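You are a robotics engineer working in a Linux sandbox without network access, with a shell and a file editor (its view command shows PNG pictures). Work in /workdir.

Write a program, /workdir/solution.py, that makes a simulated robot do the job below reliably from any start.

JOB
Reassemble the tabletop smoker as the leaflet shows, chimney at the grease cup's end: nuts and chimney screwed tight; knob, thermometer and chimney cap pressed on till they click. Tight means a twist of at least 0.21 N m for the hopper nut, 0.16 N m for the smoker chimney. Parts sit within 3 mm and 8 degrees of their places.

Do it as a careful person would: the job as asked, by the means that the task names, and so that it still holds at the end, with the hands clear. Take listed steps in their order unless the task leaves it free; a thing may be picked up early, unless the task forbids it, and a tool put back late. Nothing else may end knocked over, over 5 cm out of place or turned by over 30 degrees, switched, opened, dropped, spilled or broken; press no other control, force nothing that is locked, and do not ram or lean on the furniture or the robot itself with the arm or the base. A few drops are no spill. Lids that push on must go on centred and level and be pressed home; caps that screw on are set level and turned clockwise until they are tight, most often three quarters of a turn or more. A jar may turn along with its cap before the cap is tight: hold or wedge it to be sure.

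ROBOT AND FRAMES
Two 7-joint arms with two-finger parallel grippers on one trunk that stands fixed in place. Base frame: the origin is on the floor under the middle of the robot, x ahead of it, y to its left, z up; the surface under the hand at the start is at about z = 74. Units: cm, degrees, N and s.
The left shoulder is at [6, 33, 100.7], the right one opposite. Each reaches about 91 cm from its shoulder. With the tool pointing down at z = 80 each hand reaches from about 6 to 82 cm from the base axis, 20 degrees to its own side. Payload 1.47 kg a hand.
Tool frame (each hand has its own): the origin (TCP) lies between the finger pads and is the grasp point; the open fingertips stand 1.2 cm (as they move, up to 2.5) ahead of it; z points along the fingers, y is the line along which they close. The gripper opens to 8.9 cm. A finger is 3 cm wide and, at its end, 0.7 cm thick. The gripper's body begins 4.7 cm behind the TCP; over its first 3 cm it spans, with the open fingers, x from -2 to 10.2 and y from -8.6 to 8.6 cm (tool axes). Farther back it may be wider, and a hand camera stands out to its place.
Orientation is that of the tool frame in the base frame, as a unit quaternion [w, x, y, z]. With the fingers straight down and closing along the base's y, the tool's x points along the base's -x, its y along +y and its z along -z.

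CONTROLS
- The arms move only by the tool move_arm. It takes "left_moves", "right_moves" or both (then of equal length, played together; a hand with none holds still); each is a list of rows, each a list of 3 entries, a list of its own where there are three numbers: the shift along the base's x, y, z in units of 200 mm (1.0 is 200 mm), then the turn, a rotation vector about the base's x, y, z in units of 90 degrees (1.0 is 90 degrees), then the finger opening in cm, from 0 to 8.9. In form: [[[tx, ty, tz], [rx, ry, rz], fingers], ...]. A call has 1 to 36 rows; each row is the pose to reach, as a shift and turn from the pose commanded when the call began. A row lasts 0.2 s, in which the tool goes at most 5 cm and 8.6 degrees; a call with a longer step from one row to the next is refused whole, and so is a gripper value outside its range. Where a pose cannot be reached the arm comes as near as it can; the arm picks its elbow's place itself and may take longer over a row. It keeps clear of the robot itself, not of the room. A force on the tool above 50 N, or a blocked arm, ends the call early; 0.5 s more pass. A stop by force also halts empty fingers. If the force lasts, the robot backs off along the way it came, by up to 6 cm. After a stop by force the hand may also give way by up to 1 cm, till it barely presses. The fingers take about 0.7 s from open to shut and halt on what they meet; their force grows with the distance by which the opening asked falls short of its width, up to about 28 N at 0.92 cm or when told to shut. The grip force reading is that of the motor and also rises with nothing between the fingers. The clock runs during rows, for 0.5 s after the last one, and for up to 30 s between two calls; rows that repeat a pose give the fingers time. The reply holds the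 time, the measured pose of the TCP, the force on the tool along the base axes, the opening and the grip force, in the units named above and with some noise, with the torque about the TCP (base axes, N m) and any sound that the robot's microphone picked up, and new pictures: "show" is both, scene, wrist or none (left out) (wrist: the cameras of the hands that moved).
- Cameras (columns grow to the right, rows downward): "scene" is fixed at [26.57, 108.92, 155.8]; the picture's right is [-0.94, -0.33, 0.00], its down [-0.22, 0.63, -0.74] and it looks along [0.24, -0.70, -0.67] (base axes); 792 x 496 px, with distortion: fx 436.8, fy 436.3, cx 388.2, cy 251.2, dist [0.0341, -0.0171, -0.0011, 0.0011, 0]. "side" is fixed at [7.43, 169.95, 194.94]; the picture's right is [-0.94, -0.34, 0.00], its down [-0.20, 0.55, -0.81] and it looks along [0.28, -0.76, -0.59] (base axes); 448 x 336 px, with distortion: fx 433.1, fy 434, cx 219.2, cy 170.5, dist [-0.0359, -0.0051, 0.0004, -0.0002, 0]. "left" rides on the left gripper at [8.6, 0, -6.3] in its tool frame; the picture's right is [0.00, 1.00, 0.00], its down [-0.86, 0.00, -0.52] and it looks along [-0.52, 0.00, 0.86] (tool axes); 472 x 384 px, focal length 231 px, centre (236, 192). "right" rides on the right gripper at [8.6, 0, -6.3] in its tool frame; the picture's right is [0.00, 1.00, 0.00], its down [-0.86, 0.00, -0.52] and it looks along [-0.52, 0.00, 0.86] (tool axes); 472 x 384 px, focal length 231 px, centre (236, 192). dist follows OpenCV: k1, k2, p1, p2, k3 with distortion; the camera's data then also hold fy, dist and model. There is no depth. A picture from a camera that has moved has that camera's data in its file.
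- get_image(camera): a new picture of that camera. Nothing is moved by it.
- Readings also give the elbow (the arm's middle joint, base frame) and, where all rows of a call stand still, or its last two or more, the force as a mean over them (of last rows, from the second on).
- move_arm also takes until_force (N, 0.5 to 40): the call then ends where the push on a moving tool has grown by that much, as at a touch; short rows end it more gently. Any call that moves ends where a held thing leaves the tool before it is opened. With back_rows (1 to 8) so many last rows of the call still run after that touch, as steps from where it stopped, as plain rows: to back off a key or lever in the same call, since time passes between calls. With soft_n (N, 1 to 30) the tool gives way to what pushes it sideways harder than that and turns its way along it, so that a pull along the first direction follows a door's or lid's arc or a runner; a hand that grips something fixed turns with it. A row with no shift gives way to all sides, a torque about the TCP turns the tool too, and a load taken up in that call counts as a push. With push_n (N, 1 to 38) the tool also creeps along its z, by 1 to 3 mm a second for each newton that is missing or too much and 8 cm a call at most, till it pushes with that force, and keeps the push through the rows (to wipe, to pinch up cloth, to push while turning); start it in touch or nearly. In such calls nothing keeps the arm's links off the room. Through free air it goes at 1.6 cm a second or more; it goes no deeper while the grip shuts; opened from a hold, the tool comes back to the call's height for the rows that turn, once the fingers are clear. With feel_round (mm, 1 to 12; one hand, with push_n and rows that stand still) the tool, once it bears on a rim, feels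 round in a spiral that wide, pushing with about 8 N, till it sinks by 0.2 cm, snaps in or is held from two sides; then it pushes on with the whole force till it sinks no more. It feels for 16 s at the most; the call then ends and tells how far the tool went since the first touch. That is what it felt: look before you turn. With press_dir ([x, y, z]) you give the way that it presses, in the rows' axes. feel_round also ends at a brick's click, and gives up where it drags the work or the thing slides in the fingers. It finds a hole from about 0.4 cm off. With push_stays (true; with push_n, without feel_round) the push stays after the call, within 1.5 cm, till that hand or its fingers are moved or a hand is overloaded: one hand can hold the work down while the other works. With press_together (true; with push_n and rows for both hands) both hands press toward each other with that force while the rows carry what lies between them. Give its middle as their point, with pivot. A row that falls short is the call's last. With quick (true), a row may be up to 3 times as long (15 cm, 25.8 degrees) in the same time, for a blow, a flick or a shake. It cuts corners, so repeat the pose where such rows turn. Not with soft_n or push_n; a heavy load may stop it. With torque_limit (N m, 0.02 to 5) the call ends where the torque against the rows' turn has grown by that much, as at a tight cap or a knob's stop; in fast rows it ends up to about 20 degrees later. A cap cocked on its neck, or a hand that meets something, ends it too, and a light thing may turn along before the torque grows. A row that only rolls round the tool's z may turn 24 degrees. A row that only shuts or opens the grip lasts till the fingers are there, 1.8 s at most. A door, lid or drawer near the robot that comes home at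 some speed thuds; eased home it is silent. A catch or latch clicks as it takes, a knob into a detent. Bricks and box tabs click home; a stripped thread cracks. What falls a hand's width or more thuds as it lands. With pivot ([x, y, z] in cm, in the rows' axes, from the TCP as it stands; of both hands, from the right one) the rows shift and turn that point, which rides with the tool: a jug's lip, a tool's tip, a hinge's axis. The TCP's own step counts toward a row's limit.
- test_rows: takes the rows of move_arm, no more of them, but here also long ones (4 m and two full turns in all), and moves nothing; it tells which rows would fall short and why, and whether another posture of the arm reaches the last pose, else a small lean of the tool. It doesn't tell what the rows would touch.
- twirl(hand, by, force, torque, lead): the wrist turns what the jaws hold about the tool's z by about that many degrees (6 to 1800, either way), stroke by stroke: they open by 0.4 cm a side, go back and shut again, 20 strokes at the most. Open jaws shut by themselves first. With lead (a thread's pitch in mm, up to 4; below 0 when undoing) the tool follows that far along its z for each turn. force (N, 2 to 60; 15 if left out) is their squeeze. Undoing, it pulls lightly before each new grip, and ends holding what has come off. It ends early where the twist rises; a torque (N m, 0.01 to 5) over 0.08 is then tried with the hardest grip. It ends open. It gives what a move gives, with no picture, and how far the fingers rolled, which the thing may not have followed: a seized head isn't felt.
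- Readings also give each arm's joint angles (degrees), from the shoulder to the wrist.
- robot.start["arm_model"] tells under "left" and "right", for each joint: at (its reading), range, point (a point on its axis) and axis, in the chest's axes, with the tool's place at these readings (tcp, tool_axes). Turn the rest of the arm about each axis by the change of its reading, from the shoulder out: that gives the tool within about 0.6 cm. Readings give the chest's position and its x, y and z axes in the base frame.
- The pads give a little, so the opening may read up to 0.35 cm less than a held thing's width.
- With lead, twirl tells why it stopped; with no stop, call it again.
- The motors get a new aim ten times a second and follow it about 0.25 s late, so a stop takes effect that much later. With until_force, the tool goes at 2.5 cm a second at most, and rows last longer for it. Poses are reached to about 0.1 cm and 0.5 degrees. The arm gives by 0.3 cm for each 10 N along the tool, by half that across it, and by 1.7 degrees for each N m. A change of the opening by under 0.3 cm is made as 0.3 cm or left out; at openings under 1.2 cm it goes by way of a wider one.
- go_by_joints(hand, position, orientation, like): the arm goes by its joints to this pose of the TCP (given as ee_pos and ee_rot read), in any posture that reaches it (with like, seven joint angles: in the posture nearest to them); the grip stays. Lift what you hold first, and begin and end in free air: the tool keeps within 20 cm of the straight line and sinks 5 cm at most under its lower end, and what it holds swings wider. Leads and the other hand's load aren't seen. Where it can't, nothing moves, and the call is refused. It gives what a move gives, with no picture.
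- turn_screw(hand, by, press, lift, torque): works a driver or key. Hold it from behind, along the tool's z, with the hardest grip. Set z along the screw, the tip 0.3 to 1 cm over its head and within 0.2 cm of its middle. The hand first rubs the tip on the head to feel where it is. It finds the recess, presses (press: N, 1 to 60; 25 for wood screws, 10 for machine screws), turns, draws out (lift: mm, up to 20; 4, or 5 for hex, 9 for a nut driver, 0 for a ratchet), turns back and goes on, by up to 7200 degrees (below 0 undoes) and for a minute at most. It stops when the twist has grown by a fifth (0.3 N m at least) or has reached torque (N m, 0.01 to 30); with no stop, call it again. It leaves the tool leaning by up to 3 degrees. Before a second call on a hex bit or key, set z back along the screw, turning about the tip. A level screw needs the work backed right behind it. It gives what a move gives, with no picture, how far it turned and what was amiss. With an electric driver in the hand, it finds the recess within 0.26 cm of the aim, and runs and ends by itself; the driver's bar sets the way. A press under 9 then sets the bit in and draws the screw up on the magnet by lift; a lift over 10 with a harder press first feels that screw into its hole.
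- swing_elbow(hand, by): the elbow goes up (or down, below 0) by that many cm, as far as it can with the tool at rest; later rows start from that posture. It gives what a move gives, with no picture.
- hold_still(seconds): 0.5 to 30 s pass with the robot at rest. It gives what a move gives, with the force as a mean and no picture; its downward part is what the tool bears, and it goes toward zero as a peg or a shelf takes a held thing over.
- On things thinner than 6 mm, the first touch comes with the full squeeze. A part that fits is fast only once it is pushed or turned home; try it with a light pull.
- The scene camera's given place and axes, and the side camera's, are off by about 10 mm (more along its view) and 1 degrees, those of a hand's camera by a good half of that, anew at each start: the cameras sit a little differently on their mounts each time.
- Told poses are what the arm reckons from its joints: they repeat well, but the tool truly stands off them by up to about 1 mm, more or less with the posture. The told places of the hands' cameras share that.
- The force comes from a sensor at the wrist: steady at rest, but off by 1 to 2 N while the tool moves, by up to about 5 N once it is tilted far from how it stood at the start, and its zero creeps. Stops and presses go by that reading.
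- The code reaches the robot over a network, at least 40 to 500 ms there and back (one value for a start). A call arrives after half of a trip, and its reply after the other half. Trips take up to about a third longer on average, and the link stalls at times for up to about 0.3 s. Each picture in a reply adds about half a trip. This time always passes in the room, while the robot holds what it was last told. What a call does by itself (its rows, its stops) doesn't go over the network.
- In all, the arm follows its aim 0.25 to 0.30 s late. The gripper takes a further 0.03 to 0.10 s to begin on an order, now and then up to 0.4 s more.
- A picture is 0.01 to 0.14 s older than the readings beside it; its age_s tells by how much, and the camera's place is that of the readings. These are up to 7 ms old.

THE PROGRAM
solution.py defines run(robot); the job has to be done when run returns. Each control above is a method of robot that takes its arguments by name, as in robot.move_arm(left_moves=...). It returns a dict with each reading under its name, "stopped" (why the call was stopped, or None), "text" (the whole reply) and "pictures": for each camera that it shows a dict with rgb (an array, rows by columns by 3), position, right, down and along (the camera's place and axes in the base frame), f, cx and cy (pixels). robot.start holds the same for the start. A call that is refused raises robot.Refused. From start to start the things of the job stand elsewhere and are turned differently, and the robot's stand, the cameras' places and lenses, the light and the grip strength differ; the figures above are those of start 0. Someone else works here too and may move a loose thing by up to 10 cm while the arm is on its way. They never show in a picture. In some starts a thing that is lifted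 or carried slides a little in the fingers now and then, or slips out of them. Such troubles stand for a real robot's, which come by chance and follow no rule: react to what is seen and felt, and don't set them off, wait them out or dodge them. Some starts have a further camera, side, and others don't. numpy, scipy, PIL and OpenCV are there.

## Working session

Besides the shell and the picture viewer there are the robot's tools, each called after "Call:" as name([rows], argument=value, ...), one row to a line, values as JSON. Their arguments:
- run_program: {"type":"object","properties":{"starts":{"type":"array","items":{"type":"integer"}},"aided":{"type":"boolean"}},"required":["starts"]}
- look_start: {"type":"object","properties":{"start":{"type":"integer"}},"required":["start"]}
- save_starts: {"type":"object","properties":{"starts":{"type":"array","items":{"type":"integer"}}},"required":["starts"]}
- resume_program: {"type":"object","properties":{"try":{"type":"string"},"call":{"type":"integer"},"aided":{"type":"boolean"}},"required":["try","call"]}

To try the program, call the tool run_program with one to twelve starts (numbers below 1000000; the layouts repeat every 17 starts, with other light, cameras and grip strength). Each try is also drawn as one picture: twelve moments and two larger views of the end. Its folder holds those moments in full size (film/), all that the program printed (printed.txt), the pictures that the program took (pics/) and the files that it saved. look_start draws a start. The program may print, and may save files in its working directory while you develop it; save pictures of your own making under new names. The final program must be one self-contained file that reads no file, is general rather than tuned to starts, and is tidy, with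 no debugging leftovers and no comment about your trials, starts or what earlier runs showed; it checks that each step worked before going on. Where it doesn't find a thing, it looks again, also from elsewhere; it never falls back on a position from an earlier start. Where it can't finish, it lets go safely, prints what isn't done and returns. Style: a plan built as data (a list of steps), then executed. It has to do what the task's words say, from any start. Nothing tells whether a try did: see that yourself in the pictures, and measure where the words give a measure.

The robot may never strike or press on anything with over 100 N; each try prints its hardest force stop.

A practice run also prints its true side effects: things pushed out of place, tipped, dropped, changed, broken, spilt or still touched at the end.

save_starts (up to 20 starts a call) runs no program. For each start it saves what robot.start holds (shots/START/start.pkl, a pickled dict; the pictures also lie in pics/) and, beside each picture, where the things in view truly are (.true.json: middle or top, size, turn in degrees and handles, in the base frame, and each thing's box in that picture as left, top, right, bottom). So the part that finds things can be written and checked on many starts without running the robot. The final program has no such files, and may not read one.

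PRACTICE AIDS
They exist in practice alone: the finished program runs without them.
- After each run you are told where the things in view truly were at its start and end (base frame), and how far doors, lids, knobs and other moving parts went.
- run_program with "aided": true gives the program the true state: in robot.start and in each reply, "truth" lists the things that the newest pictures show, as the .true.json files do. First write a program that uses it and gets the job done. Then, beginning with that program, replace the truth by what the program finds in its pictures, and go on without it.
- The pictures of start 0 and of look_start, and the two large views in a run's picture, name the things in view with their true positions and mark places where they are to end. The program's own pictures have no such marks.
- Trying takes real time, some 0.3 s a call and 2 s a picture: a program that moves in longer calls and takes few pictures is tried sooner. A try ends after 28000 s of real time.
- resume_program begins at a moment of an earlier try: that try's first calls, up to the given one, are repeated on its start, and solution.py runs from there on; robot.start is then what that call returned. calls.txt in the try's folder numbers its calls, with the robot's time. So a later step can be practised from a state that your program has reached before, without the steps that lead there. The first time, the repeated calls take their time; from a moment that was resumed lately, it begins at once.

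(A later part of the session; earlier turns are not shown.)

```bash
cd /workdir && ls && wc -l src/*.py dev/*.py && cat src/00_head.py src/10_mesh.py src/30_arm.py
```

```text
dev
pics
runs
shots
solution.py
src
start0
tools
v
   87 src/00_head.py
  118 src/10_mesh.py
  133 src/20_models.py
   91 src/30_arm.py
  331 src/40_see.py
  125 src/50_scene.py
   21 dev/det.py
   12 dev/e1.py
   22 dev/e2.py
   45 dev/lib.py
   45 dev/lib0.py
   32 dev/log.py
   53 dev/m_parts.py
   33 dev/m_smoker.py
   10 dev/t.py
 1158 total
"""Reassemble the tabletop smoker with two arms and their wrist cameras.

Lengths are in cm, angles in degrees, poses are 4 x 4 matrices in the base frame.
"""
import itertools

import cv2
import numpy as np
from scipy.optimize import least_squares
from scipy.spatial.transform import Rotation

UP = np.array([0.0, 0.0, 1.0])
TABLE = 74.0


class Trouble(Exception):
    """A step did not come out as it should."""


# ---------------------------------------------------------------- poses

def turn(vector):
    """Rotation matrix of a rotation vector."""
    return cv2.Rodrigues(np.radians(np.asarray(vector, float)))[0]


def turn_vector(matrix):
    return Rotation.from_matrix(matrix).as_rotvec(degrees=True)


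def frame(position, axes=None):
    matrix = np.eye(4)
    matrix[:3, 3] = position
    if axes is not None:
        matrix[:3, :3] = axes
    return matrix


def at(x=0.0, y=0.0, z=0.0, yaw=0.0):
    return frame([x, y, z], turn([0, 0, yaw]))


def inverse(pose):
    return frame(-pose[:3, :3].T @ pose[:3, 3], pose[:3, :3].T)


def carry(pose, points):
    return np.asarray(points, float) @ pose[:3, :3].T + pose[:3, 3]


def shifted(pose, shift):
    return frame(pose[:3, 3] + shift, pose[:3, :3])


def nudged(pose, change):
    """The pose shifted by change[:3] and turned about its origin by change[3:]."""
    return frame(pose[:3, 3] + change[:3], turn(change[3:]) @ pose[:3, :3])


def bearing(vector):
    return float(np.degrees(np.arctan2(vector[1], vector[0])))


def yaw_of(pose):
    return bearing(pose[:3, 0])


def tilt_of(pose):
    return float(np.degrees(np.arccos(np.clip(pose[2, 2], -1, 1))))


def heading(angle):
    return np.array([np.cos(np.radians(angle)), np.sin(np.radians(angle)), 0.0])


def wrap(angle, period=360.0):
    return (angle + period / 2) % period - period / 2


def length(vector):
    return float(np.linalg.norm(vector))


def unit(vectors):
    return vectors / (np.linalg.norm(vectors, axis=-1, keepdims=True) + 1e-12)


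# ---------------------------------------------------------------- solids

def outline(z, width, depth, radius=0.0):
    """A level rectangle with rounded corners."""
    corners = np.array([[1, 1], [-1, 1], [-1, -1], [1, -1]]) * [width / 2 - radius, depth / 2 - radius]
    steps = np.linspace(0, 90, 6) if radius else [0]
    return np.array([[x, y, z] + radius * heading(90 * k + a) for k, (x, y) in enumerate(corners) for a in steps])


def loft(colour, rings, place=None):
    """A skin over rings that follow one another; a ring shrunk to a point closes it."""
    rings = np.array(rings)
    return [(colour, rings if place is None else carry(place, rings))]


def capped(rings):
    return [np.broadcast_to(rings[0].mean(0), rings[0].shape), *rings,
            np.broadcast_to(rings[-1].mean(0), rings[-1].shape)]


def lathe(colour, profile, place=None, sides=24):
    """A solid of revolution from (radius, z) pairs."""
    circle = np.array([heading(a) for a in np.arange(sides) * 360 / sides]) * (1 + 3.3 / sides ** 2)
    return loft(colour, [circle * radius + z * UP for radius, z in profile], place)


def rod(colour, radius, low, high, place=None):
    return lathe(colour, [(0, low), (radius, low), (radius, high), (0, high)], place, 24 if radius > 0.7 else 16)


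def block(colour, width, depth, low, high, place=None, radius=0.0):
    return loft(colour, capped([outline(z, width, depth, radius) for z in (low, high)]), place)


def fence(colour, width, depth, wall, low, high, radius, place=None):
    """A rectangular wall, given by its outside."""
    inner = (width - 2 * wall, depth - 2 * wall, max(radius - wall, 0.05))
    return loft(colour, [outline(low, width, depth, radius), outline(high, width, depth, radius),
                         outline(high, *inner), outline(low, *inner)], place)


def pipe(colour, radius, path):
    """A round bar along a path in the x-z plane."""
    path = np.array([[x, 0, z] for x, z in path], float)
    along = unit(np.gradient(path, axis=0))
    circle = np.array([heading(a)[:2] for a in np.arange(16) * 22.5]) * radius
    return loft(colour, [p + circle @ [np.cross([0, 1, 0], t), [0, 1, 0]] for p, t in zip(path, along)])


class Solid:
    """A triangle mesh that tells which of its edges a camera sees."""

    def __init__(self, skins):
        vertices, faces, colours, edges, count = [], [], [], [], 0
        for colour, rings in skins:
            levels, n = rings.shape[:2]
            index = count + np.arange(levels * n).reshape(levels, n)
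            after = np.roll(index, -1, 1)
            quad = len(faces) + np.arange((levels - 1) * n).reshape(levels - 1, n)
            faces += np.stack([index[:-1], after[:-1], after[1:], index[1:]], -1).reshape(-1, 4).tolist()
            colours += [colour] * quad.size
            edges.append(np.stack([index[:-1], index[1:], quad, np.roll(quad, 1, 1)], -1).reshape(-1, 4))
            edges.append(np.stack([index[1:-1], after[1:-1], quad[:-1], quad[1:]], -1).reshape(-1, 4))
            vertices.append(rings.reshape(-1, 3))
            count += levels * n
        self.vertices = v = np.concatenate(vertices)
        faces, edges = np.array(faces), np.concatenate(edges)
        self.normals = unit(np.cross(v[faces[:, 2]] - v[faces[:, 0]], v[faces[:, 3]] - v[faces[:, 1]]))
        self.edges = edges[np.linalg.norm(v[edges[:, 0]] - v[edges[:, 1]], axis=1) > 1e-4]
        self.sharp = (self.normals[self.edges[:, 2]] * self.normals[self.edges[:, 3]]).sum(1) < 0.87
        triangles = np.concatenate([faces[:, :3], faces[:, [0, 2, 3]]])
        corners = v[triangles]
        area = np.linalg.norm(np.cross(corners[:, 1] - corners[:, 0], corners[:, 2] - corners[:, 0]), axis=1) / 2
        self.triangles, self.areas = triangles[area > 1e-5], area[area > 1e-5]
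        self.colours = np.array(colours * 2)[area > 1e-5]
        self.middle = (v.min(0) + v.max(0)) / 2
        self.radius = np.linalg.norm(v[:, :2], axis=1).max()
        self.bound = np.linalg.norm(v - self.middle, axis=1).max()
        self.probes = self.surface_points(60)[0]

    def hides(self, eye, points, slack=0.12):
        """Which points lie behind this solid as seen from the eye (all in the solid's frame)."""
        a, b, c = (self.vertices[self.triangles] - eye).transpose(1, 0, 2)
        volume = (a * np.cross(b, c)).sum(1)
        sides = [(np.cross(p, q) * np.sign(volume)[:, None]).T.astype(np.float32) for p, q in ((a, b), (b, c), (c, a))]
        rays = points - eye
        rays = (rays - slack * unit(rays)).astype(np.float32)
        u, v, w = (rays @ side for side in sides)
        return ((u > 0) & (v > 0) & (w > 0) & (u + v + w > np.abs(volume))).any(1)

    def contour(self, eye, spacing):
        """Points on the creases and silhouettes in view, as (first vertex, second vertex, share of the way)."""
        start, end = self.vertices[self.edges[:, 0]], self.vertices[self.edges[:, 1]]
        facing = [((eye - start) * self.normals[self.edges[:, k]]).sum(1) > 0 for k in (2, 3)]
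        shown = (facing[0] != facing[1]) | (self.sharp & facing[0])
        ends = np.cumsum(np.linalg.norm(end - start, axis=1) * shown)
        marks = np.arange(spacing / 2, ends[-1], spacing)
        which = np.searchsorted(ends, marks)
        share = 1 - (ends[which] - marks) / np.linalg.norm(end - start, axis=1)[which]
        points = start[which] + share[:, None] * (end - start)[which]
        seen = ~self.hides(eye, points + 0.03 * unit(sum(self.normals[self.edges[which, k]] for k in (2, 3))))
        return self.edges[which[seen], 0], self.edges[which[seen], 1], share[seen]

    def outline_points(self, eye, spacing):
        first, second, share = self.contour(eye, spacing)
        along = self.vertices[second] - self.vertices[first]
        return self.vertices[first] + share[:, None] * along, unit(along)

    def surface_points(self, count):
        """Evenly spread points on the surface, with their colours."""
        ends = np.cumsum(self.areas)
        k = np.arange(count) + 0.5
        which = np.searchsorted(ends, k / count * ends[-1])
        s, t = np.sqrt(k * 0.7548777 % 1)[:, None], (k * 0.5698403 % 1)[:, None]
        a, b, c = self.vertices[self.triangles[which]].transpose(1, 0, 2)
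        return a * (1 - s) + b * s * (1 - t) + c * s * t, self.colours[which]


# ---------------------------------------------------------------- arms

FINGERS_DOWN = np.diag([-1.0, 1.0, -1.0])
CAMERA = frame([8.6, 0, -6.3], np.array([[0, 1, 0], [-0.855, 0, -0.5185], [-0.5185, 0, 0.855]]).T)
CAMERA_PITCH = 31.2
WIDE = 8.9


def tool_axes(roll, tilt=0.0):
    """The camera side faces away from the bearing `roll`; with a tilt the fingers point toward that bearing."""
    return turn([0, 0, roll]) @ turn([0, -tilt, 0]) @ FINGERS_DOWN


def lean_and_roll(pose):
    """The tool's orientation as a roll about the vertical, followed by a lean (a level rotation vector)."""
    axis = np.cross(-UP, pose[:3, 2])
    lean = unit(axis) * np.degrees(np.arctan2(length(axis), -pose[2, 2]))
    return lean, bearing((turn(-lean) @ pose[:3, :3] @ FINGERS_DOWN)[:, 0])


class Arm:
    """One arm: keeps its commanded pose and turns lists of poses into rows."""

    def __init__(self, robot, side):
        self.robot, self.side = robot, side
        self.sign = 1 if side == "left" else -1
        self.shoulder = np.array(robot.start["chest position"]) + robot.start["arm_model"][side]["point"][0]
        self.opening = WIDE
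        self.mount = np.eye(4)
        self.read(robot.start)
        self.resync()

    def read(self, reply):
        w, x, y, z = reply[self.side + "_ee_rot"]
        self.reply = reply
        self.pose = frame(reply[self.side + "_ee_pos"], Rotation.from_quat([x, y, z, w]).as_matrix())
        self.gap = reply[self.side + "_opening"]
        self.force = np.array(reply.get(self.side + "_mean force", reply[self.side + "_wrist_force"]), float)
        self.joints = reply[self.side + "_joint angles"]

    def resync(self):
        self.aim = self.pose
        near = bearing(self.pose[:3, 3] - self.shoulder) + 180 + self.sign * self.joints[6]
        self.roll = near + wrap(lean_and_roll(self.pose)[1] - near)

    def roll_for(self, pose):
        """The unwrapped roll at which the last joint reaches this pose."""
        middle = bearing(pose[:3, 3] - self.shoulder) + 180
        return middle + wrap(lean_and_roll(pose)[1] - middle)

    def between(self, poses, step, angle, start=None):
        """Closely spaced (pose, roll) pairs through the poses."""
        last, last_roll = (self.aim, self.roll) if start is None else (start, self.roll_for(start))
        path = []
        for pose in poses:
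            (lean0, roll0), (lean1, roll1) = lean_and_roll(last), lean_and_roll(pose)
            small = abs(wrap(roll1 - roll0)) < 12
            roll = last_roll + wrap(roll1 - roll0) if small else self.roll_for(pose)
            swing = length(lean1 - lean0) + abs(roll - last_roll)
            count = int(max(1, np.ceil(length(pose[:3, 3] - last[:3, 3]) / step), np.ceil(swing / angle)))
            for t in np.arange(1, count + 1) / count:
                now = last_roll + t * (roll - last_roll)
                axes = turn(lean0 + t * (lean1 - lean0)) @ tool_axes(now)
                path.append((frame(last[:3, 3] + t * (pose[:3, 3] - last[:3, 3]), axes), now))
            last, last_roll = pose, roll
        return path

    def rows(self, poses):
        return {self.side + "_moves": [
            [((pose[:3, 3] - self.aim[:3, 3]) / 20).tolist(),
             (turn_vector(pose[:3, :3] @ self.aim[:3, :3].T) / 90).tolist(), float(self.opening)] for pose in poses]}

    def move(self, poses, opening=None, step=4.5, angle=8.0, rest=0, **options):
        """Go through the poses; tells whether the hand got to the last one."""
        if opening is not None:
            self.opening = float(np.clip(opening, 0, WIDE))
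        path = self.between(poses, step, angle)
        path += path[-1:] * rest
        show = options.pop("show", None)
        while path:
            count = max(1, sum(np.cumprod([abs(roll - self.roll) < 150 for _, roll in path[:36]])))
            now, path = path[:count], path[count:]
            extra = {"show": show} if show and not path else {}
            self.read(self.robot.move_arm(**self.rows([pose for pose, _ in now]), **options, **extra))
            self.aim, self.roll = now[-1]
            if self.reply["stopped"] or "out of reach" in self.reply["text"]:
                self.resync()
                return False
        return True
```

```bash
cd /workdir && cat src/20_models.py
```

```text
# ---------------------------------------------------------------- the smoker and its parts
# The smoker's frame lies on the table under the middle of the firebox, x toward the deck.
# A part's frame lies under the middle of its foot.

WOOD, STEEL, DARK, RED, YELLOW, BLUE, WHITE = range(7)
SIGNS = (1, -1)
ON_SIDE = frame([0, 0, 0], turn([0, 90, 0]))


def smoker_base():
    skins = fence(DARK, 26.6, 18.6, 0.35, 2.28, 13.4, 1.17) + block(DARK, 26.5, 18.5, 2.3, 2.9, radius=1.17)
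    for k in SIGNS:
        skins += block(STEEL, 24.7, 0.75, 11.3, 11.6, at(0, k * 8.575))
        skins += block(STEEL, 1.17, 12, 9.1, 9.4, at(k * 12.365))
        skins += block(STEEL, 13.14, 0.34, 2.9, 3.55, at(0, k * 5.41))
        skins += block(DARK, 18.4, 7.67, 2.3, 6.85, at(22.55, k * 6.89))
        skins += lathe(STEEL, [(0.68, 6.85), (0.68, 13.9), (0.4, 13.9), (0.4, 16), (0.25, 16.2), (0, 16.2)],
                       at(19.5, k * 9.2), 16)
        skins += block(STEEL, 0.6, 1.55, 4, 5.4, at(19.5 + k * 4.52))
        for j in SIGNS:
            skins += block(STEEL, 0.34, 1.4, 2.9, 3.55, at(j * 6.4, k * 4.54))
            skins += block(STEEL, 0.6, 0.45, 4, 6.65, at(19.5 + k * 4.52, j))
    skins += block(DARK, 1.09, 6.1, 2.3, 6.85, at(13.9)) + block(DARK, 7.19, 6.1, 2.3, 6.85, at(28.15))
    skins += block(DARK, 10.1, 6.1, 2.3, 4, at(19.5))
    skins += lathe(DARK, [(3.2, 2.9), (3.2, 3.5), (2.93, 3.5), (2.93, 2.9)])
    skins += fence(STEEL, 5.45, 5.85, 0.25, 6.85, 7.95, 0.5, at(28.3))
    skins += fence(STEEL, 6.3, 2.85, 0.25, 6.85, 8.2, 0.5, at(28.25, 8.25))
    skins += rod(STEEL, 0.27, 6.85, 8.05, at(28.3, -7.3))
    return skins + lathe(DARK, [(0, 2.37), (2.7, 2.37), (2.7, 4.55), (2.4, 4.55), (2.4, 2.7), (0, 2.7)], at(-16.8))


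def beaker(radius, height, wall):
    inner = radius - wall
    return lathe(STEEL, [(0, 0), (radius, 0), (radius, height), (inner, height), (inner, wall), (0, wall)])


def grille(colour, width, depth, high, rim, bar, pitch, fin):
    skins = fence(colour, width, depth, rim, 0, high, 0.68) + block(colour, bar, fin, high, 2.4)
    return skins + sum((block(colour, bar, depth - 2 * rim, 0, high, at(k * pitch)) for k in range(-3, 4)), [])


def auger():
    section = [(0.28, 0.11), (1.25, 0.11), (1.25, -0.11), (0.28, -0.11)]
    flight = [[r * heading(z * 200) + (z + dz) * UP for r, dz in section] for z in np.linspace(-3.8, 3.8, 57)]
    return rod(STEEL, 0.3, -4.95, 4.95, ON_SIDE) + loft(STEEL, flight, ON_SIDE)


def hopper():
    skins = loft(RED, [outline(0, 7.7, 6.0, 0.7), outline(0, 8.3, 6.6, 1), outline(4.1, 11, 9, 1.92),
                       outline(9.1, 11, 9, 1.92), outline(9.1, 10.4, 8.4, 1.62), outline(6.15, 10.4, 8.4, 1.62),
                       outline(6.15, 9.08, 7.08, 0.96), outline(4.1, 9.08, 7.08, 0.96), outline(0, 7.7, 6.0, 0.7)])
    for k in SIGNS:
        skins += block(RED, 3.2, 6.3, 6.9, 7.2, at(0, k * 7.65))
        skins += lathe(RED, [(0.48, 7.2), (0.47, 7.22), (0.46, 7.2)], at(0, k * 9.2), 16)
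    return skins


def hood():
    skins = loft(RED, capped([outline(0, 26.6, 18.6), outline(3.46, 26.6, 18.6), outline(6.7, 26.6, 11.6)]))
    skins += lathe(STEEL, [(2.27, 6.7), (2.27, 8), (1.87, 8), (1.87, 6.7)], at(9.2, -1.2))
    skins += lathe(STEEL, [(0.93, 6.7), (0.93, 7.16), (0.32, 7.16), (0.32, 6.7)], at(-8.8, 1.2))
    arch = [(3.5, 6.7), (3.5, 9), (3.2, 9.7), (2.5, 10)]
    return skins + pipe(DARK, 0.64, [(-x, z) for x, z in arch] + arch[::-1])


def hand(gap, margin=0.0):
    """The fingers and the front of the gripper's body, in the tool's frame."""
    tip = fingertip(gap) + margin
    skins = block(DARK, 7, 15, -8, -5.4 + margin, at(-0.7))
    for k in SIGNS:
        def section(z, width, inner, outer):
            return outline(z, width + 2 * margin, outer - inner + 2 * margin) + [0, k * (gap + inner + outer) / 2, 0]
        skins += loft(DARK, capped([section(tip - 3.9 - margin, 3.2, 0, 1.1), section(tip, 3.1, 0, 0.7)]))
        skins += loft(DARK, capped([section(tip - 7.5, 3, 0.5, 4.1), section(tip - 4.9, 3, 0.4, 3.6),
                                    section(tip - 3.9 - margin, 3, 0.3, 2.2)]))
    return skins


def fingertip(gap):
    """How far the fingertips stand ahead of the TCP."""
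    return np.sqrt(5.5 ** 2 - (gap / 2 - 0.894) ** 2) - 3.004


SHAPES = {
    "smoker": smoker_base(),
    "cradle": block(BLUE, 10.4, 3.2, 0, 0.4) + block(BLUE, 14.8, 2.2, 0, 0.25)
    + sum((block(BLUE, 0.5, 1.8, 0.4, 1.6, at(k * 4.4)) for k in SIGNS), [])
    + sum((block(BLUE, 0.5, 0.4, 1.6, 2.4, at(k * 4.4, j * 0.7)) for k in SIGNS for j in SIGNS), []),
    "leaflet": block(STEEL, 18.5, 42, 0, 0.3, at(9.25))
    + block(STEEL, 35, 42, -0.2, 0, frame(0.3 * UP, turn([0, -60, 0])) @ at(17.5)),
    "stand": block(BLUE, 6, 4.4, 0, 2.6) + block(BLUE, 10.4, 2.2, 0, 0.25),
    "knob": lathe(STEEL, [(0, 0), (1.5, 0), (1.5, 1.55), (1.3, 1.8), (0, 1.8)]),
    "fan": block(DARK, 5.6, 2, 0, 5.6),
    "motor": block(STEEL, 4.6, 5, 0, 1.8, radius=0.2) + block(DARK, 4.03, 2.47, 1.8, 4.3)
    + block(YELLOW, 2.13, 3.94, 1.8, 4.55, radius=0.45),
    "auger": auger(),
    "hopper": hopper(),
    "nut": lathe(YELLOW, [(0.39, 0), (1.46, 0), (1.46, 1.45), (0.39, 1.45), (0.39, 0)]),
    "guard": grille(STEEL, 9.4, 7.4, 0.35, 0.53, 0.39, 1.18, 3.2),
    "cover": block(RED, 11.2, 9.2, 0.5, 0.8, radius=2)
    + lathe(DARK, [(0.9, 0.8), (0.9, 1.9), (1.18, 1.9), (1.18, 3), (0, 3)]),
    "cup": beaker(2.2, 4.8, 0.23),
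    "pot": beaker(2.8, 3.6, 0.25),
    "plate": lathe(DARK, [(0, 0), (2.43, 0), (2.43, 0.37), (0.49, 0.37), (0.49, 4), (0, 4)]),
    "baffle": block(STEEL, 12, 10, 4.64, 4.84) + block(STEEL, 4, 0.3, 4.84, 6.25)
    + sum((block(STEEL, 12, 0.2, 0, 4.64, at(0, k * 4.9)) for k in SIGNS), []),
    "pan": fence(STEEL, 25.3, 15.6, 0.2, 0, 0.82, 0.82) + block(STEEL, 25.2, 15.5, 0, 0.26, radius=0.82)
    + block(STEEL, 6, 0.3, 0.26, 1.8),
    "grate": grille(DARK, 12.6, 17.5, 0.4, 0.6, 0.43, 1.57, 3.5),
    "hood": hood(),
    "thermometer": lathe(WHITE, [(0, 0), (0.25, 0), (0.25, 3), (1.93, 3), (1.93, 3.9), (0, 3.9)]),
    "chimney": lathe(STEEL, [(1.5, 0), (1.8, 0), (1.8, 6.5), (1.5, 6.5), (1.5, 0)])
    + lathe(STEEL, [(0, 6), (0.6, 6), (0.6, 7), (0.27, 7), (0.27, 8.4), (0, 8.4)], sides=16),
    "cap": lathe(DARK, [(0, 0), (2.6, 0), (2.6, 0.2), (0.98, 1.23), (0.98, 2.36), (0, 2.36)]),
}
SOLIDS = {kind: Solid(skins) for kind, skins in SHAPES.items()}


def lying(height, centre):
    """A part on its side, with the point `centre` of its axis this high over the origin."""
    return at(z=height) @ ON_SIDE @ at(z=-centre)


# How each thing may rest on the table, and after how many degrees of yaw it looks the same (0: always).
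UPRIGHT = np.eye(4)
RESTS = {kind: [(UPRIGHT, 180)] for kind in SHAPES}
RESTS.update({kind: [(UPRIGHT, 0)] for kind in ("knob", "nut", "cup", "pot", "plate", "thermometer", "cap")})
RESTS.update({kind: [(UPRIGHT, 360)] for kind in ("smoker", "hood")})
RESTS["leaflet"] = [(at(yaw=-40), 80)]
RESTS["chimney"] = [(UPRIGHT, 0), (lying(1.8, 3.25), 360)]
RESTS["auger"] = [(frame([0, 0, 1.55], turn([roll, 0, 0])), 180) for roll in (0, 120, 240)]
```

```bash
cd /workdir && cat src/40_see.py
```

```text
# ---------------------------------------------------------------- pictures

def ramp(values, low, high):
    return np.clip((values - low) / (high - low), 0, 1)


def colour_classes(tones):
    """How much each pixel looks like each colour; tones are log RGB relative to the table's wood."""
    light = (tones[..., 0] + tones[..., 1] + tones[..., 2]) / 3
    warm = (tones[..., 0] - tones[..., 2]) / 0.36
    reddish = tones[..., 0] - tones[..., 1] - 0.11 * warm
    wood = ramp(np.abs(warm), 0.45, 0.2) * ramp(np.abs(reddish), 0.1, 0.05) * ramp(light, -0.85, -0.55)
    red, blue = ramp(reddish, 0.06, 0.16), ramp(warm, -1.6, -2.2)
    grey = ramp(warm, -0.2, -0.5) * (1 - blue) * (1 - red)
    dark = np.maximum(ramp(light, -0.25, -0.6) * (1 - red) * (1 - blue), grey * ramp(light, 0.1, -0.25))
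    return np.stack([np.maximum(wood, blue), grey * ramp(light, -1.2, -0.7), dark, red,
                     ramp(warm, 0.4, 0.9) * (1 - red), blue, grey * ramp(light, -0.1, 0.15)], -1)


def sample(image, pixels, kind=cv2.INTER_LINEAR):
    """The image's values at an array of pixel positions."""
    flat = np.clip(pixels.reshape(len(pixels), -1, 2), -9, 999).astype(np.float32)
    values = cv2.remap(image, flat, None, kind, borderMode=cv2.BORDER_REPLICATE)
    return values.reshape(pixels.shape[:-1] + image.shape[2:])


class View:
    """A wrist camera's picture, with the camera's place."""

    def __init__(self, arm):
        picture = arm.reply["pictures"][arm.side]
        axes = Rotation.from_matrix(np.array([picture[k] for k in ("right", "down", "along")]).T).as_matrix()
        self.arm, self.tool, self.gap, self.rgb = arm, arm.pose, arm.gap, picture["rgb"]
        self.told = frame(picture["position"], axes)
        self.focal, self.centre = picture["f"], np.array([picture["cx"], picture["cy"]]) - 0.5
        self.update()

    def update(self):
        """Apply the arm's present idea of the camera's mount."""
        self.pose = self.told @ self.arm.mount
        self.eye, self.back = self.pose[:3, 3], inverse(self.pose)
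        self.clear = np.zeros(self.rgb.shape[:2], np.uint8)
        self.clear[3:-3, 3:-3] = 1
        for _, rings in hand(self.gap, 0.12):
            corners = self.pixels(carry(self.tool, rings.reshape(-1, 3)))
            cv2.fillConvexPoly(self.clear, cv2.convexHull(np.clip(corners, -3000, 3000).astype(np.int32)), 0)

    def pixels(self, points):
        local = carry(self.back, points)
        return local[..., :2] / np.maximum(local[..., 2:], 0.5) * self.focal + self.centre

    def shows(self, points, blockers=()):
        """Which points are in the picture, behind neither the fingers nor one of the (solid, pose) blockers."""
        seen = sample(self.clear, self.pixels(points), cv2.INTER_NEAREST) > 0
        rays = unit(points - self.eye)
        for solid, pose in blockers if seen.any() else ():
            middle = carry(pose, solid.middle) - self.eye
            near = seen & (middle @ middle - (rays @ middle) ** 2 < solid.bound ** 2)
            if near.any():
                back = inverse(pose)
                seen[near] = ~solid.hides(carry(back, self.eye), carry(back, points[near]))
        return seen

    def tones(self):
        return cv2.LUT(self.rgb, np.log(np.arange(256.0) + 4).astype(np.float32)) - self.arm.wood

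    def flat(self, image, corner, cell, size):
        """The image drawn onto a level grid with rows along x and columns along y."""
        lens = np.array([[self.focal, 0, self.centre[0]], [0, self.focal, self.centre[1]], [0, 0, 1]])
        grid = np.array([[0, cell, corner[0]], [cell, 0, corner[1]], [0, 0, corner[2]], [0, 0, 1]])
        flags = cv2.INTER_LINEAR | cv2.WARP_INVERSE_MAP
        return cv2.warpPerspective(image, lens @ self.back[:3] @ grid, size[::-1], flags=flags)


def wood_tone(views):
    """Log RGB of the table's wood as one camera sees it."""
    tones = np.concatenate([np.log(cv2.blur(view.rgb, (3, 3))[view.clear > 0][::11] + 4.0) for view in views])
    hues, middle = tones[:, [0, 2]] - tones[:, 1:2], np.array([0.11, -0.25])
    for width in (0.12, 0.08, 0.05):
        wooden = (np.linalg.norm(hues - middle, axis=1) < width) & (tones[:, 1] > np.percentile(tones[:, 1], 35))
        middle = np.median(hues[wooden], 0)
    return (np.median(tones[wooden, 1]) + np.array([middle[0], 0, middle[1]])).astype(np.float32)


def mount_from_features(views):
    """The camera's offset on its mount that makes the rays to matched features meet."""
    finder, rays, marks, pairs = cv2.SIFT_create(contrastThreshold=0.015), [], [], []
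    for view in views:
        grey = (255 * (cv2.cvtColor(view.rgb, cv2.COLOR_RGB2GRAY) / 255) ** 0.7).astype(np.uint8)
        spots, found = finder.detectAndCompute(grey, cv2.erode(view.clear, np.ones((15, 15))))
        spots = (np.array([spot.pt for spot in spots]).reshape(-1, 2) - 0.25 - view.centre) / view.focal
        rays.append(np.c_[spots, np.ones(len(spots))])
        marks.append(np.sqrt(found / found.sum(1, keepdims=True)) if len(spots) > 2 else None)
    for i, j in itertools.combinations([k for k, found in enumerate(marks) if found is not None], 2):
        distance = np.sqrt(np.maximum(2 - 2 * marks[i] @ marks[j].T, 0))
        best, ranked = distance.argmin(1), np.sort(distance, 1)
        good = (ranked[:, 0] < 0.75 * ranked[:, 1]) & (distance.argmin(0)[best] == np.arange(len(best)))
        pairs += [(i, j, rays[i][k], rays[j][best[k]]) for k in np.flatnonzero(good)]
    first, second, rays_a, rays_b = map(np.array, zip(*pairs))
    told = np.array([view.told for view in views])

    def meeting(change):
        poses = told @ nudged(np.eye(4), change)
        a, b, base = poses[first, :3, :3], poses[second, :3, :3], poses[second, :3, 3] - poses[first, :3, 3]
        ray_a, ray_b = np.einsum("nij,nj->ni", a, rays_a), np.einsum("nij,nj->ni", b, rays_b)
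        line_a = np.einsum("nji,nj->ni", a, np.cross(base, ray_b))
        line_b = np.einsum("nji,nj->ni", b, np.cross(base, ray_a))
        miss = (rays_a * line_a).sum(1) / np.linalg.norm(np.c_[line_a[:, :2], line_b[:, :2]], axis=1)
        normal = np.cross(ray_a, ray_b)
        depth = (np.cross(base, ray_b) * normal).sum(1) / (normal * normal).sum(1)
        return miss * views[0].focal, poses[first, 2, 3] + depth * ray_a[:, 2], depth

    change = np.zeros(6)
    miss, height, depth = meeting(change)
    sound = (np.abs(miss) < 16) & (depth > 5) & (np.abs(height - TABLE - 12) < 18)
    for scale in (4, 2, 1, 0.5):
        change = least_squares(lambda c: np.r_[meeting(c)[0][sound], 0.7 * c], change, loss="cauchy", f_scale=scale).x
    return nudged(np.eye(4), change)


# ---------------------------------------------------------------- fitting a solid to edges

def edge_profiles(view, solid, pose, reach, blockers):
    """For points on the solid's outline: the contrast across it in half pixels, and the pixels per shift and turn."""
    steps = np.arange(-reach - 1, reach + 1.01, 0.5)
    nothing = np.zeros((0, len(steps) - 2)), np.zeros((0, 6))
    if not view.shows(carry(pose, solid.probes)).any():
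        return nothing
    spacing = length(carry(pose, solid.middle) - view.eye) / 130 * max(1, solid.radius / 5) ** 0.7
    points, along = solid.outline_points(carry(inverse(pose), view.eye), spacing)
    points, along = carry(pose, points), along @ pose[:3, :3].T
    seen = view.shows(points, blockers) if len(points) else []
    if not np.any(seen):
        return nothing
    points, along = points[seen], along[seen]
    pixels = view.pixels(points)
    tangent = unit(view.pixels(points + 0.05 * along) - pixels)
    normal = tangent[:, ::-1] * [-1, 1]
    strips = pixels[:, None, None] + steps[:, None, None] * normal[:, None, None]
    strips = strips + np.array([[-1], [0], [1]]) * tangent[:, None, None]
    profile = (sample(view.rgb, strips, cv2.INTER_CUBIC) / np.float32(255)).mean(2) ** 0.8
    profile += 1.5 * (profile - profile.mean(2, keepdims=True))
    rates = np.stack([((view.pixels(points + 0.01 * axis) - pixels) * normal).sum(1) / 0.01 for axis in np.eye(3)], 1)
    return (np.linalg.norm(profile[:, 2:] - profile[:, :-2], axis=2),
            np.c_[rates, np.radians(np.cross(points - pose[:3, 3], rates))])


def edge_evidence(view, solid, pose, reach, blockers):
    """For points on the solid's outline: pixels to the nearest edge, its weight, and the pixels per shift and turn."""
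    contrast, rates = edge_profiles(view, solid, pose, reach, blockers)
    before, middle, after = contrast[:, :-2], contrast[:, 1:-1], contrast[:, 2:]
    steps = np.arange(middle.shape[1]) / 2 - reach + 0.5
    appeal = np.sqrt(middle) * (middle >= after) * (middle > before) * np.exp(-0.5 * (steps / (0.6 * reach)) ** 2)
    best = np.arange(len(rates)), appeal.argmax(1)
    before, middle, after = before[best], middle[best], after[best]
    misses = steps[best[1]] + 0.25 * (before - after) / np.minimum(before - 2 * middle + after, -1e-6)
    weights = (appeal[best] > 0) * middle ** 2 / (middle ** 2 + 0.05 ** 2)
    return misses * (weights > 0), weights, rates


def lock_on(solid, pose, views, freedom, blockers, reach):
    """Of many trial steps, in units of the expected spread, the one that puts the outline on the most contrast."""
    contrast, rates = map(np.concatenate, zip(*(edge_profiles(v, solid, pose, reach, blockers) for v in views)))
    best = np.zeros(freedom.shape[1])
    if len(rates) < 10:
        return best
    contrast, rates = thinned(350, contrast / (contrast + 0.1), (2 * rates @ freedom).astype(np.float32))
    contrast[:, [0, -1]] = contrast.mean()
    starts = np.arange(len(rates)) * contrast.shape[1]
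    dice = np.random.default_rng(0).standard_normal((1500, len(best))).astype(np.float32)

    def worth(trials):
        places = np.clip(trials.astype(np.float32) @ rates.T + (2 * reach + 1.5), 0, contrast.shape[1] - 1)
        return contrast.ravel()[places.astype(np.int32) + starts].mean(1) - 0.003 * (trials ** 2).sum(1)

    trials = dice
    for width in (0.3, 0.1):
        leaders = trials[np.argsort(worth(trials))[-8:]]
        trials = np.r_[leaders, (leaders + width * dice[:400].reshape(50, 8, -1)).reshape(400, -1)]
    return trials[worth(trials).argmax()].astype(float)


def robust_step(rates, misses, weights, reach, so_far):
    """Least squares that discounts stray edges; the unknowns are in units of their expected spread."""
    step = np.zeros(rates.shape[1])
    for _ in range(5):
        trust = weights / (1 + ((misses - rates @ step) / (0.3 * reach)) ** 2) / reach ** 2
        step = np.linalg.solve(rates.T @ (rates * trust[:, None]) + np.eye(len(step)), rates.T @ (trust * misses) - so_far)
    return step


def spread(shift=(0, 0, 0), turns=(0, 0, 0), axes=np.eye(3)):
    """The expected shifts and turns of a pose along the given axes, as columns."""
    sizes = np.r_[shift, turns]
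    return (np.kron(np.eye(2), axes) * sizes)[:, sizes > 0]


def fit(solid, pose, views, freedom, blockers=(), search=14):
    """The pose that lays the solid's outline on the pictures' edges, and the share of the outline that has an edge."""
    so_far = lock_on(solid, pose, views, freedom, blockers, search) if search else np.zeros(freedom.shape[1])
    pose = nudged(pose, freedom @ so_far)
    for reach in (3, 2, 1.5):
        misses, weights, rates = map(np.concatenate, zip(*(edge_evidence(v, solid, pose, reach, blockers) for v in views)))
        step = robust_step(rates @ freedom, misses, weights, reach, so_far)
        pose, so_far = nudged(pose, freedom @ step), so_far + step
    left = misses - rates @ freedom @ step
    return pose, float((weights * np.exp(-0.5 * (left / 0.6) ** 2)).sum() / (len(left) + 8))


# ---------------------------------------------------------------- searching the table

class Chart:
    """Several pictures merged into plans of the table at any height: colours and the direction of edges."""

    def __init__(self, views, low, high, cell):
        self.low, self.cell, self.layers, self.views = np.array(low, float), cell, {}, views
        self.size = tuple(int(n) for n in np.ceil((np.array(high) - low) / cell))
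        self.free = np.ones(self.size, bool)

    def layer(self, height):
        if height not in self.layers:
            total, weight = np.zeros(self.size + (9,), np.float32), np.full(self.size, 0.05, np.float32)
            for view in self.views:
                above = view.eye[2] - height
                centre = (view.eye[:2] - self.low) / self.cell
                low = np.clip(centre - 1.3 * above / self.cell, 0, self.size).astype(int)
                high = np.clip(centre + 1.3 * above / self.cell, 0, self.size).astype(int)
                if min(high - low) < 3:
                    continue
                grid = [*(self.low + low * self.cell), height], self.cell, tuple((high - low).tolist())
                tones = view.flat(cv2.GaussianBlur(view.tones(), (0, 0), 0.4 * self.cell * view.focal / above), *grid)
                x, y = (np.arange(low[k], high[k], dtype=np.float32) - np.float32(centre[k]) for k in (0, 1))
                steep = 1 / (1 + (x[:, None] ** 2 + y ** 2) * np.float32(self.cell / above) ** 2) ** 3
                steep *= cv2.erode(view.flat(view.clear, *grid), np.ones((3, 3)))
                dx, dy = (cv2.Sobel(tones, cv2.CV_32F, k, 1 - k, scale=0.25) for k in (0, 1))
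                xx, yy, xy = (np.einsum("ijk,ijk->ij", a, b) for a, b in ((dx, dx), (dy, dy), (dx, dy)))
                edges = np.stack([xx - yy, 2 * xy], -1) / (xx + yy + 0.06)[..., None]
                part = slice(low[0], high[0]), slice(low[1], high[1])
                total[part] += steep[..., None] * np.concatenate([colour_classes(tones), edges], -1)
                weight[part] += steep
            total /= weight[..., None]
            total[~self.free] = 0.6 * np.eye(9)[WOOD]
            self.layers[height] = (total * 127).astype(np.int8).transpose(2, 0, 1).copy()
        return self.layers[height]

    def tally(self, points, channels, factors):
        """For each cell the weighted sum of the layers at these points, taken from that cell."""
        total = np.zeros(self.size, np.float32)
        rows, columns = self.size
        for (x, y, z), channel, factor in zip(points, channels, factors):
            i, j = int(round(x / self.cell)), int(round(y / self.cell))
            if abs(i) < rows and abs(j) < columns:
                layer = self.layer(TABLE + round((z - TABLE) / (2.5 * self.cell)) * 2.5 * self.cell)[channel]
                total[max(-i, 0):rows - i, max(-j, 0):columns - j] += (
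                    np.float32(factor / 127) * layer[max(i, 0):rows + i, max(j, 0):columns + j])
        return total

    def inside(self, polygon):
        """Which cells lie in a polygon."""
        corners = np.round((np.asarray(polygon)[:, :2] - self.low) / self.cell)[:, ::-1].astype(np.int32)
        return cv2.fillPoly(np.zeros(self.size, np.uint8), [corners], 1) > 0

    def candidates(self, solid, rest, period, count):
        """The likeliest poses, in free cells, of a solid that rests on the table in the given way."""
        (edges, along), (skin, colours), ground = plan_marks(solid, rest)
        extent = np.linalg.norm(edges[:, :2], axis=1).max()
        best, yaws = np.full(self.size, -9, np.float32), np.zeros(self.size)
        for yaw in np.arange(0, period, np.degrees(1.6 * self.cell / extent)) if period else [0]:
            pose = at(0, 0, TABLE, yaw)
            twice = np.radians(2 * yaw) + 2 * np.arctan2(along[:, 1], along[:, 0])
            score = self.tally(carry(pose, np.r_[edges, edges]), np.repeat([7, 8], len(edges)),
                               -np.r_[np.cos(twice), np.sin(twice)] / len(edges))
            score += 0.25
            score *= 0.1 + self.tally(carry(pose, skin), colours, np.full(len(skin), 1 / len(skin)))
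            score *= 0.4 + self.tally(carry(pose, ground), [WOOD] * len(ground), np.full(len(ground), 1 / len(ground)))
            yaws[score > best], best = yaw, np.maximum(best, score)
        peaks = np.argwhere(self.free & (best == cv2.dilate(best, np.ones((5, 5)))))
        peaks = peaks[np.argsort(-best[tuple(peaks.T)])[:count]]
        return [(float(best[i, j]), at(*(self.low + self.cell * np.array([i, j])), TABLE, yaws[i, j]) @ rest) for i, j in peaks]


def thinned(count, *arrays):
    keep = np.unique((np.arange(count) * 0.618034 % 1 * len(arrays[0])).astype(int))
    return [array[keep] for array in arrays]


def footprint(solid, pose):
    return cv2.convexHull(carry(pose, solid.vertices)[:, :2].astype(np.float32))[:, 0]


def plan_marks(solid, rest):
    """What a solid at rest shows from above: points on its edges, on its skin and on the table around it."""
    eye = carry(inverse(rest), 400 * UP)
    edges, along = solid.outline_points(eye, solid.radius / 25)
    skin, colours = solid.surface_points(300)
    seen = ~solid.hides(eye, skin, 0.02)
    rim = footprint(solid, rest) @ np.eye(2, 3)
    ground = np.concatenate([np.linspace(a, b, 1 + int(length(b - a) / 0.4), False) for a, b in zip(rim, np.roll(rim, 1, 0))])
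    low, seen = edges[:, 2] < 14, seen & (skin[:, 2] < 14)
    return (thinned(70, carry(rest, edges[low]), along[low] @ rest[:3, :3].T), thinned(24, carry(rest, skin[seen]), colours[seen]),
            thinned(20, ground + unit(ground - ground.mean(0)) * (0.8 + solid.radius / 15))[0])


def colour_match(solid, pose, views, blockers=()):
    """How well the pictures show the solid's colours at this pose."""
    skin, colours = solid.surface_points(120)
    matches = [np.zeros(3)]
    for view in views:
        seen = view.shows(carry(pose, skin), blockers) & ~solid.hides(carry(inverse(pose), view.eye), skin, 0.02)
        if seen.any():
            tones = np.log(sample(view.rgb, view.pixels(carry(pose, skin[seen]))) + 4.0) - view.arm.wood
            classes = colour_classes(tones)
            classes[:, STEEL] = np.maximum(classes[:, STEEL], 0.5 * classes[:, [WOOD, DARK]].max(1))
            matches.append(classes[np.arange(len(tones)), colours[seen]])
    return float(np.concatenate(matches).mean())


def best_views(views, solid, pose, count, blockers=()):
    """The pictures that show most of a solid, from near by and from above."""
    points = carry(pose, solid.probes)
    worth = [view.shows(points, blockers).mean() * (view.eye[2] - pose[2, 3]) / length(view.eye - pose[:3, 3]) ** 2
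             for view in views]
    return [views[k] for k in np.argsort(worth)[::-1][:count] if worth[k] > 0.4 * max(worth)]


def camera_rates(view, pose, rates):
    """From the pixels per shift and turn of a solid: those per shift and turn of the camera, in its own axes."""
    turning = rates[:, 3:] + np.radians(np.cross(pose[:3, 3] - view.eye, rates[:, :3]))
    return -np.c_[rates[:, :3] @ view.pose[:3, :3], turning @ view.pose[:3, :3]]
```

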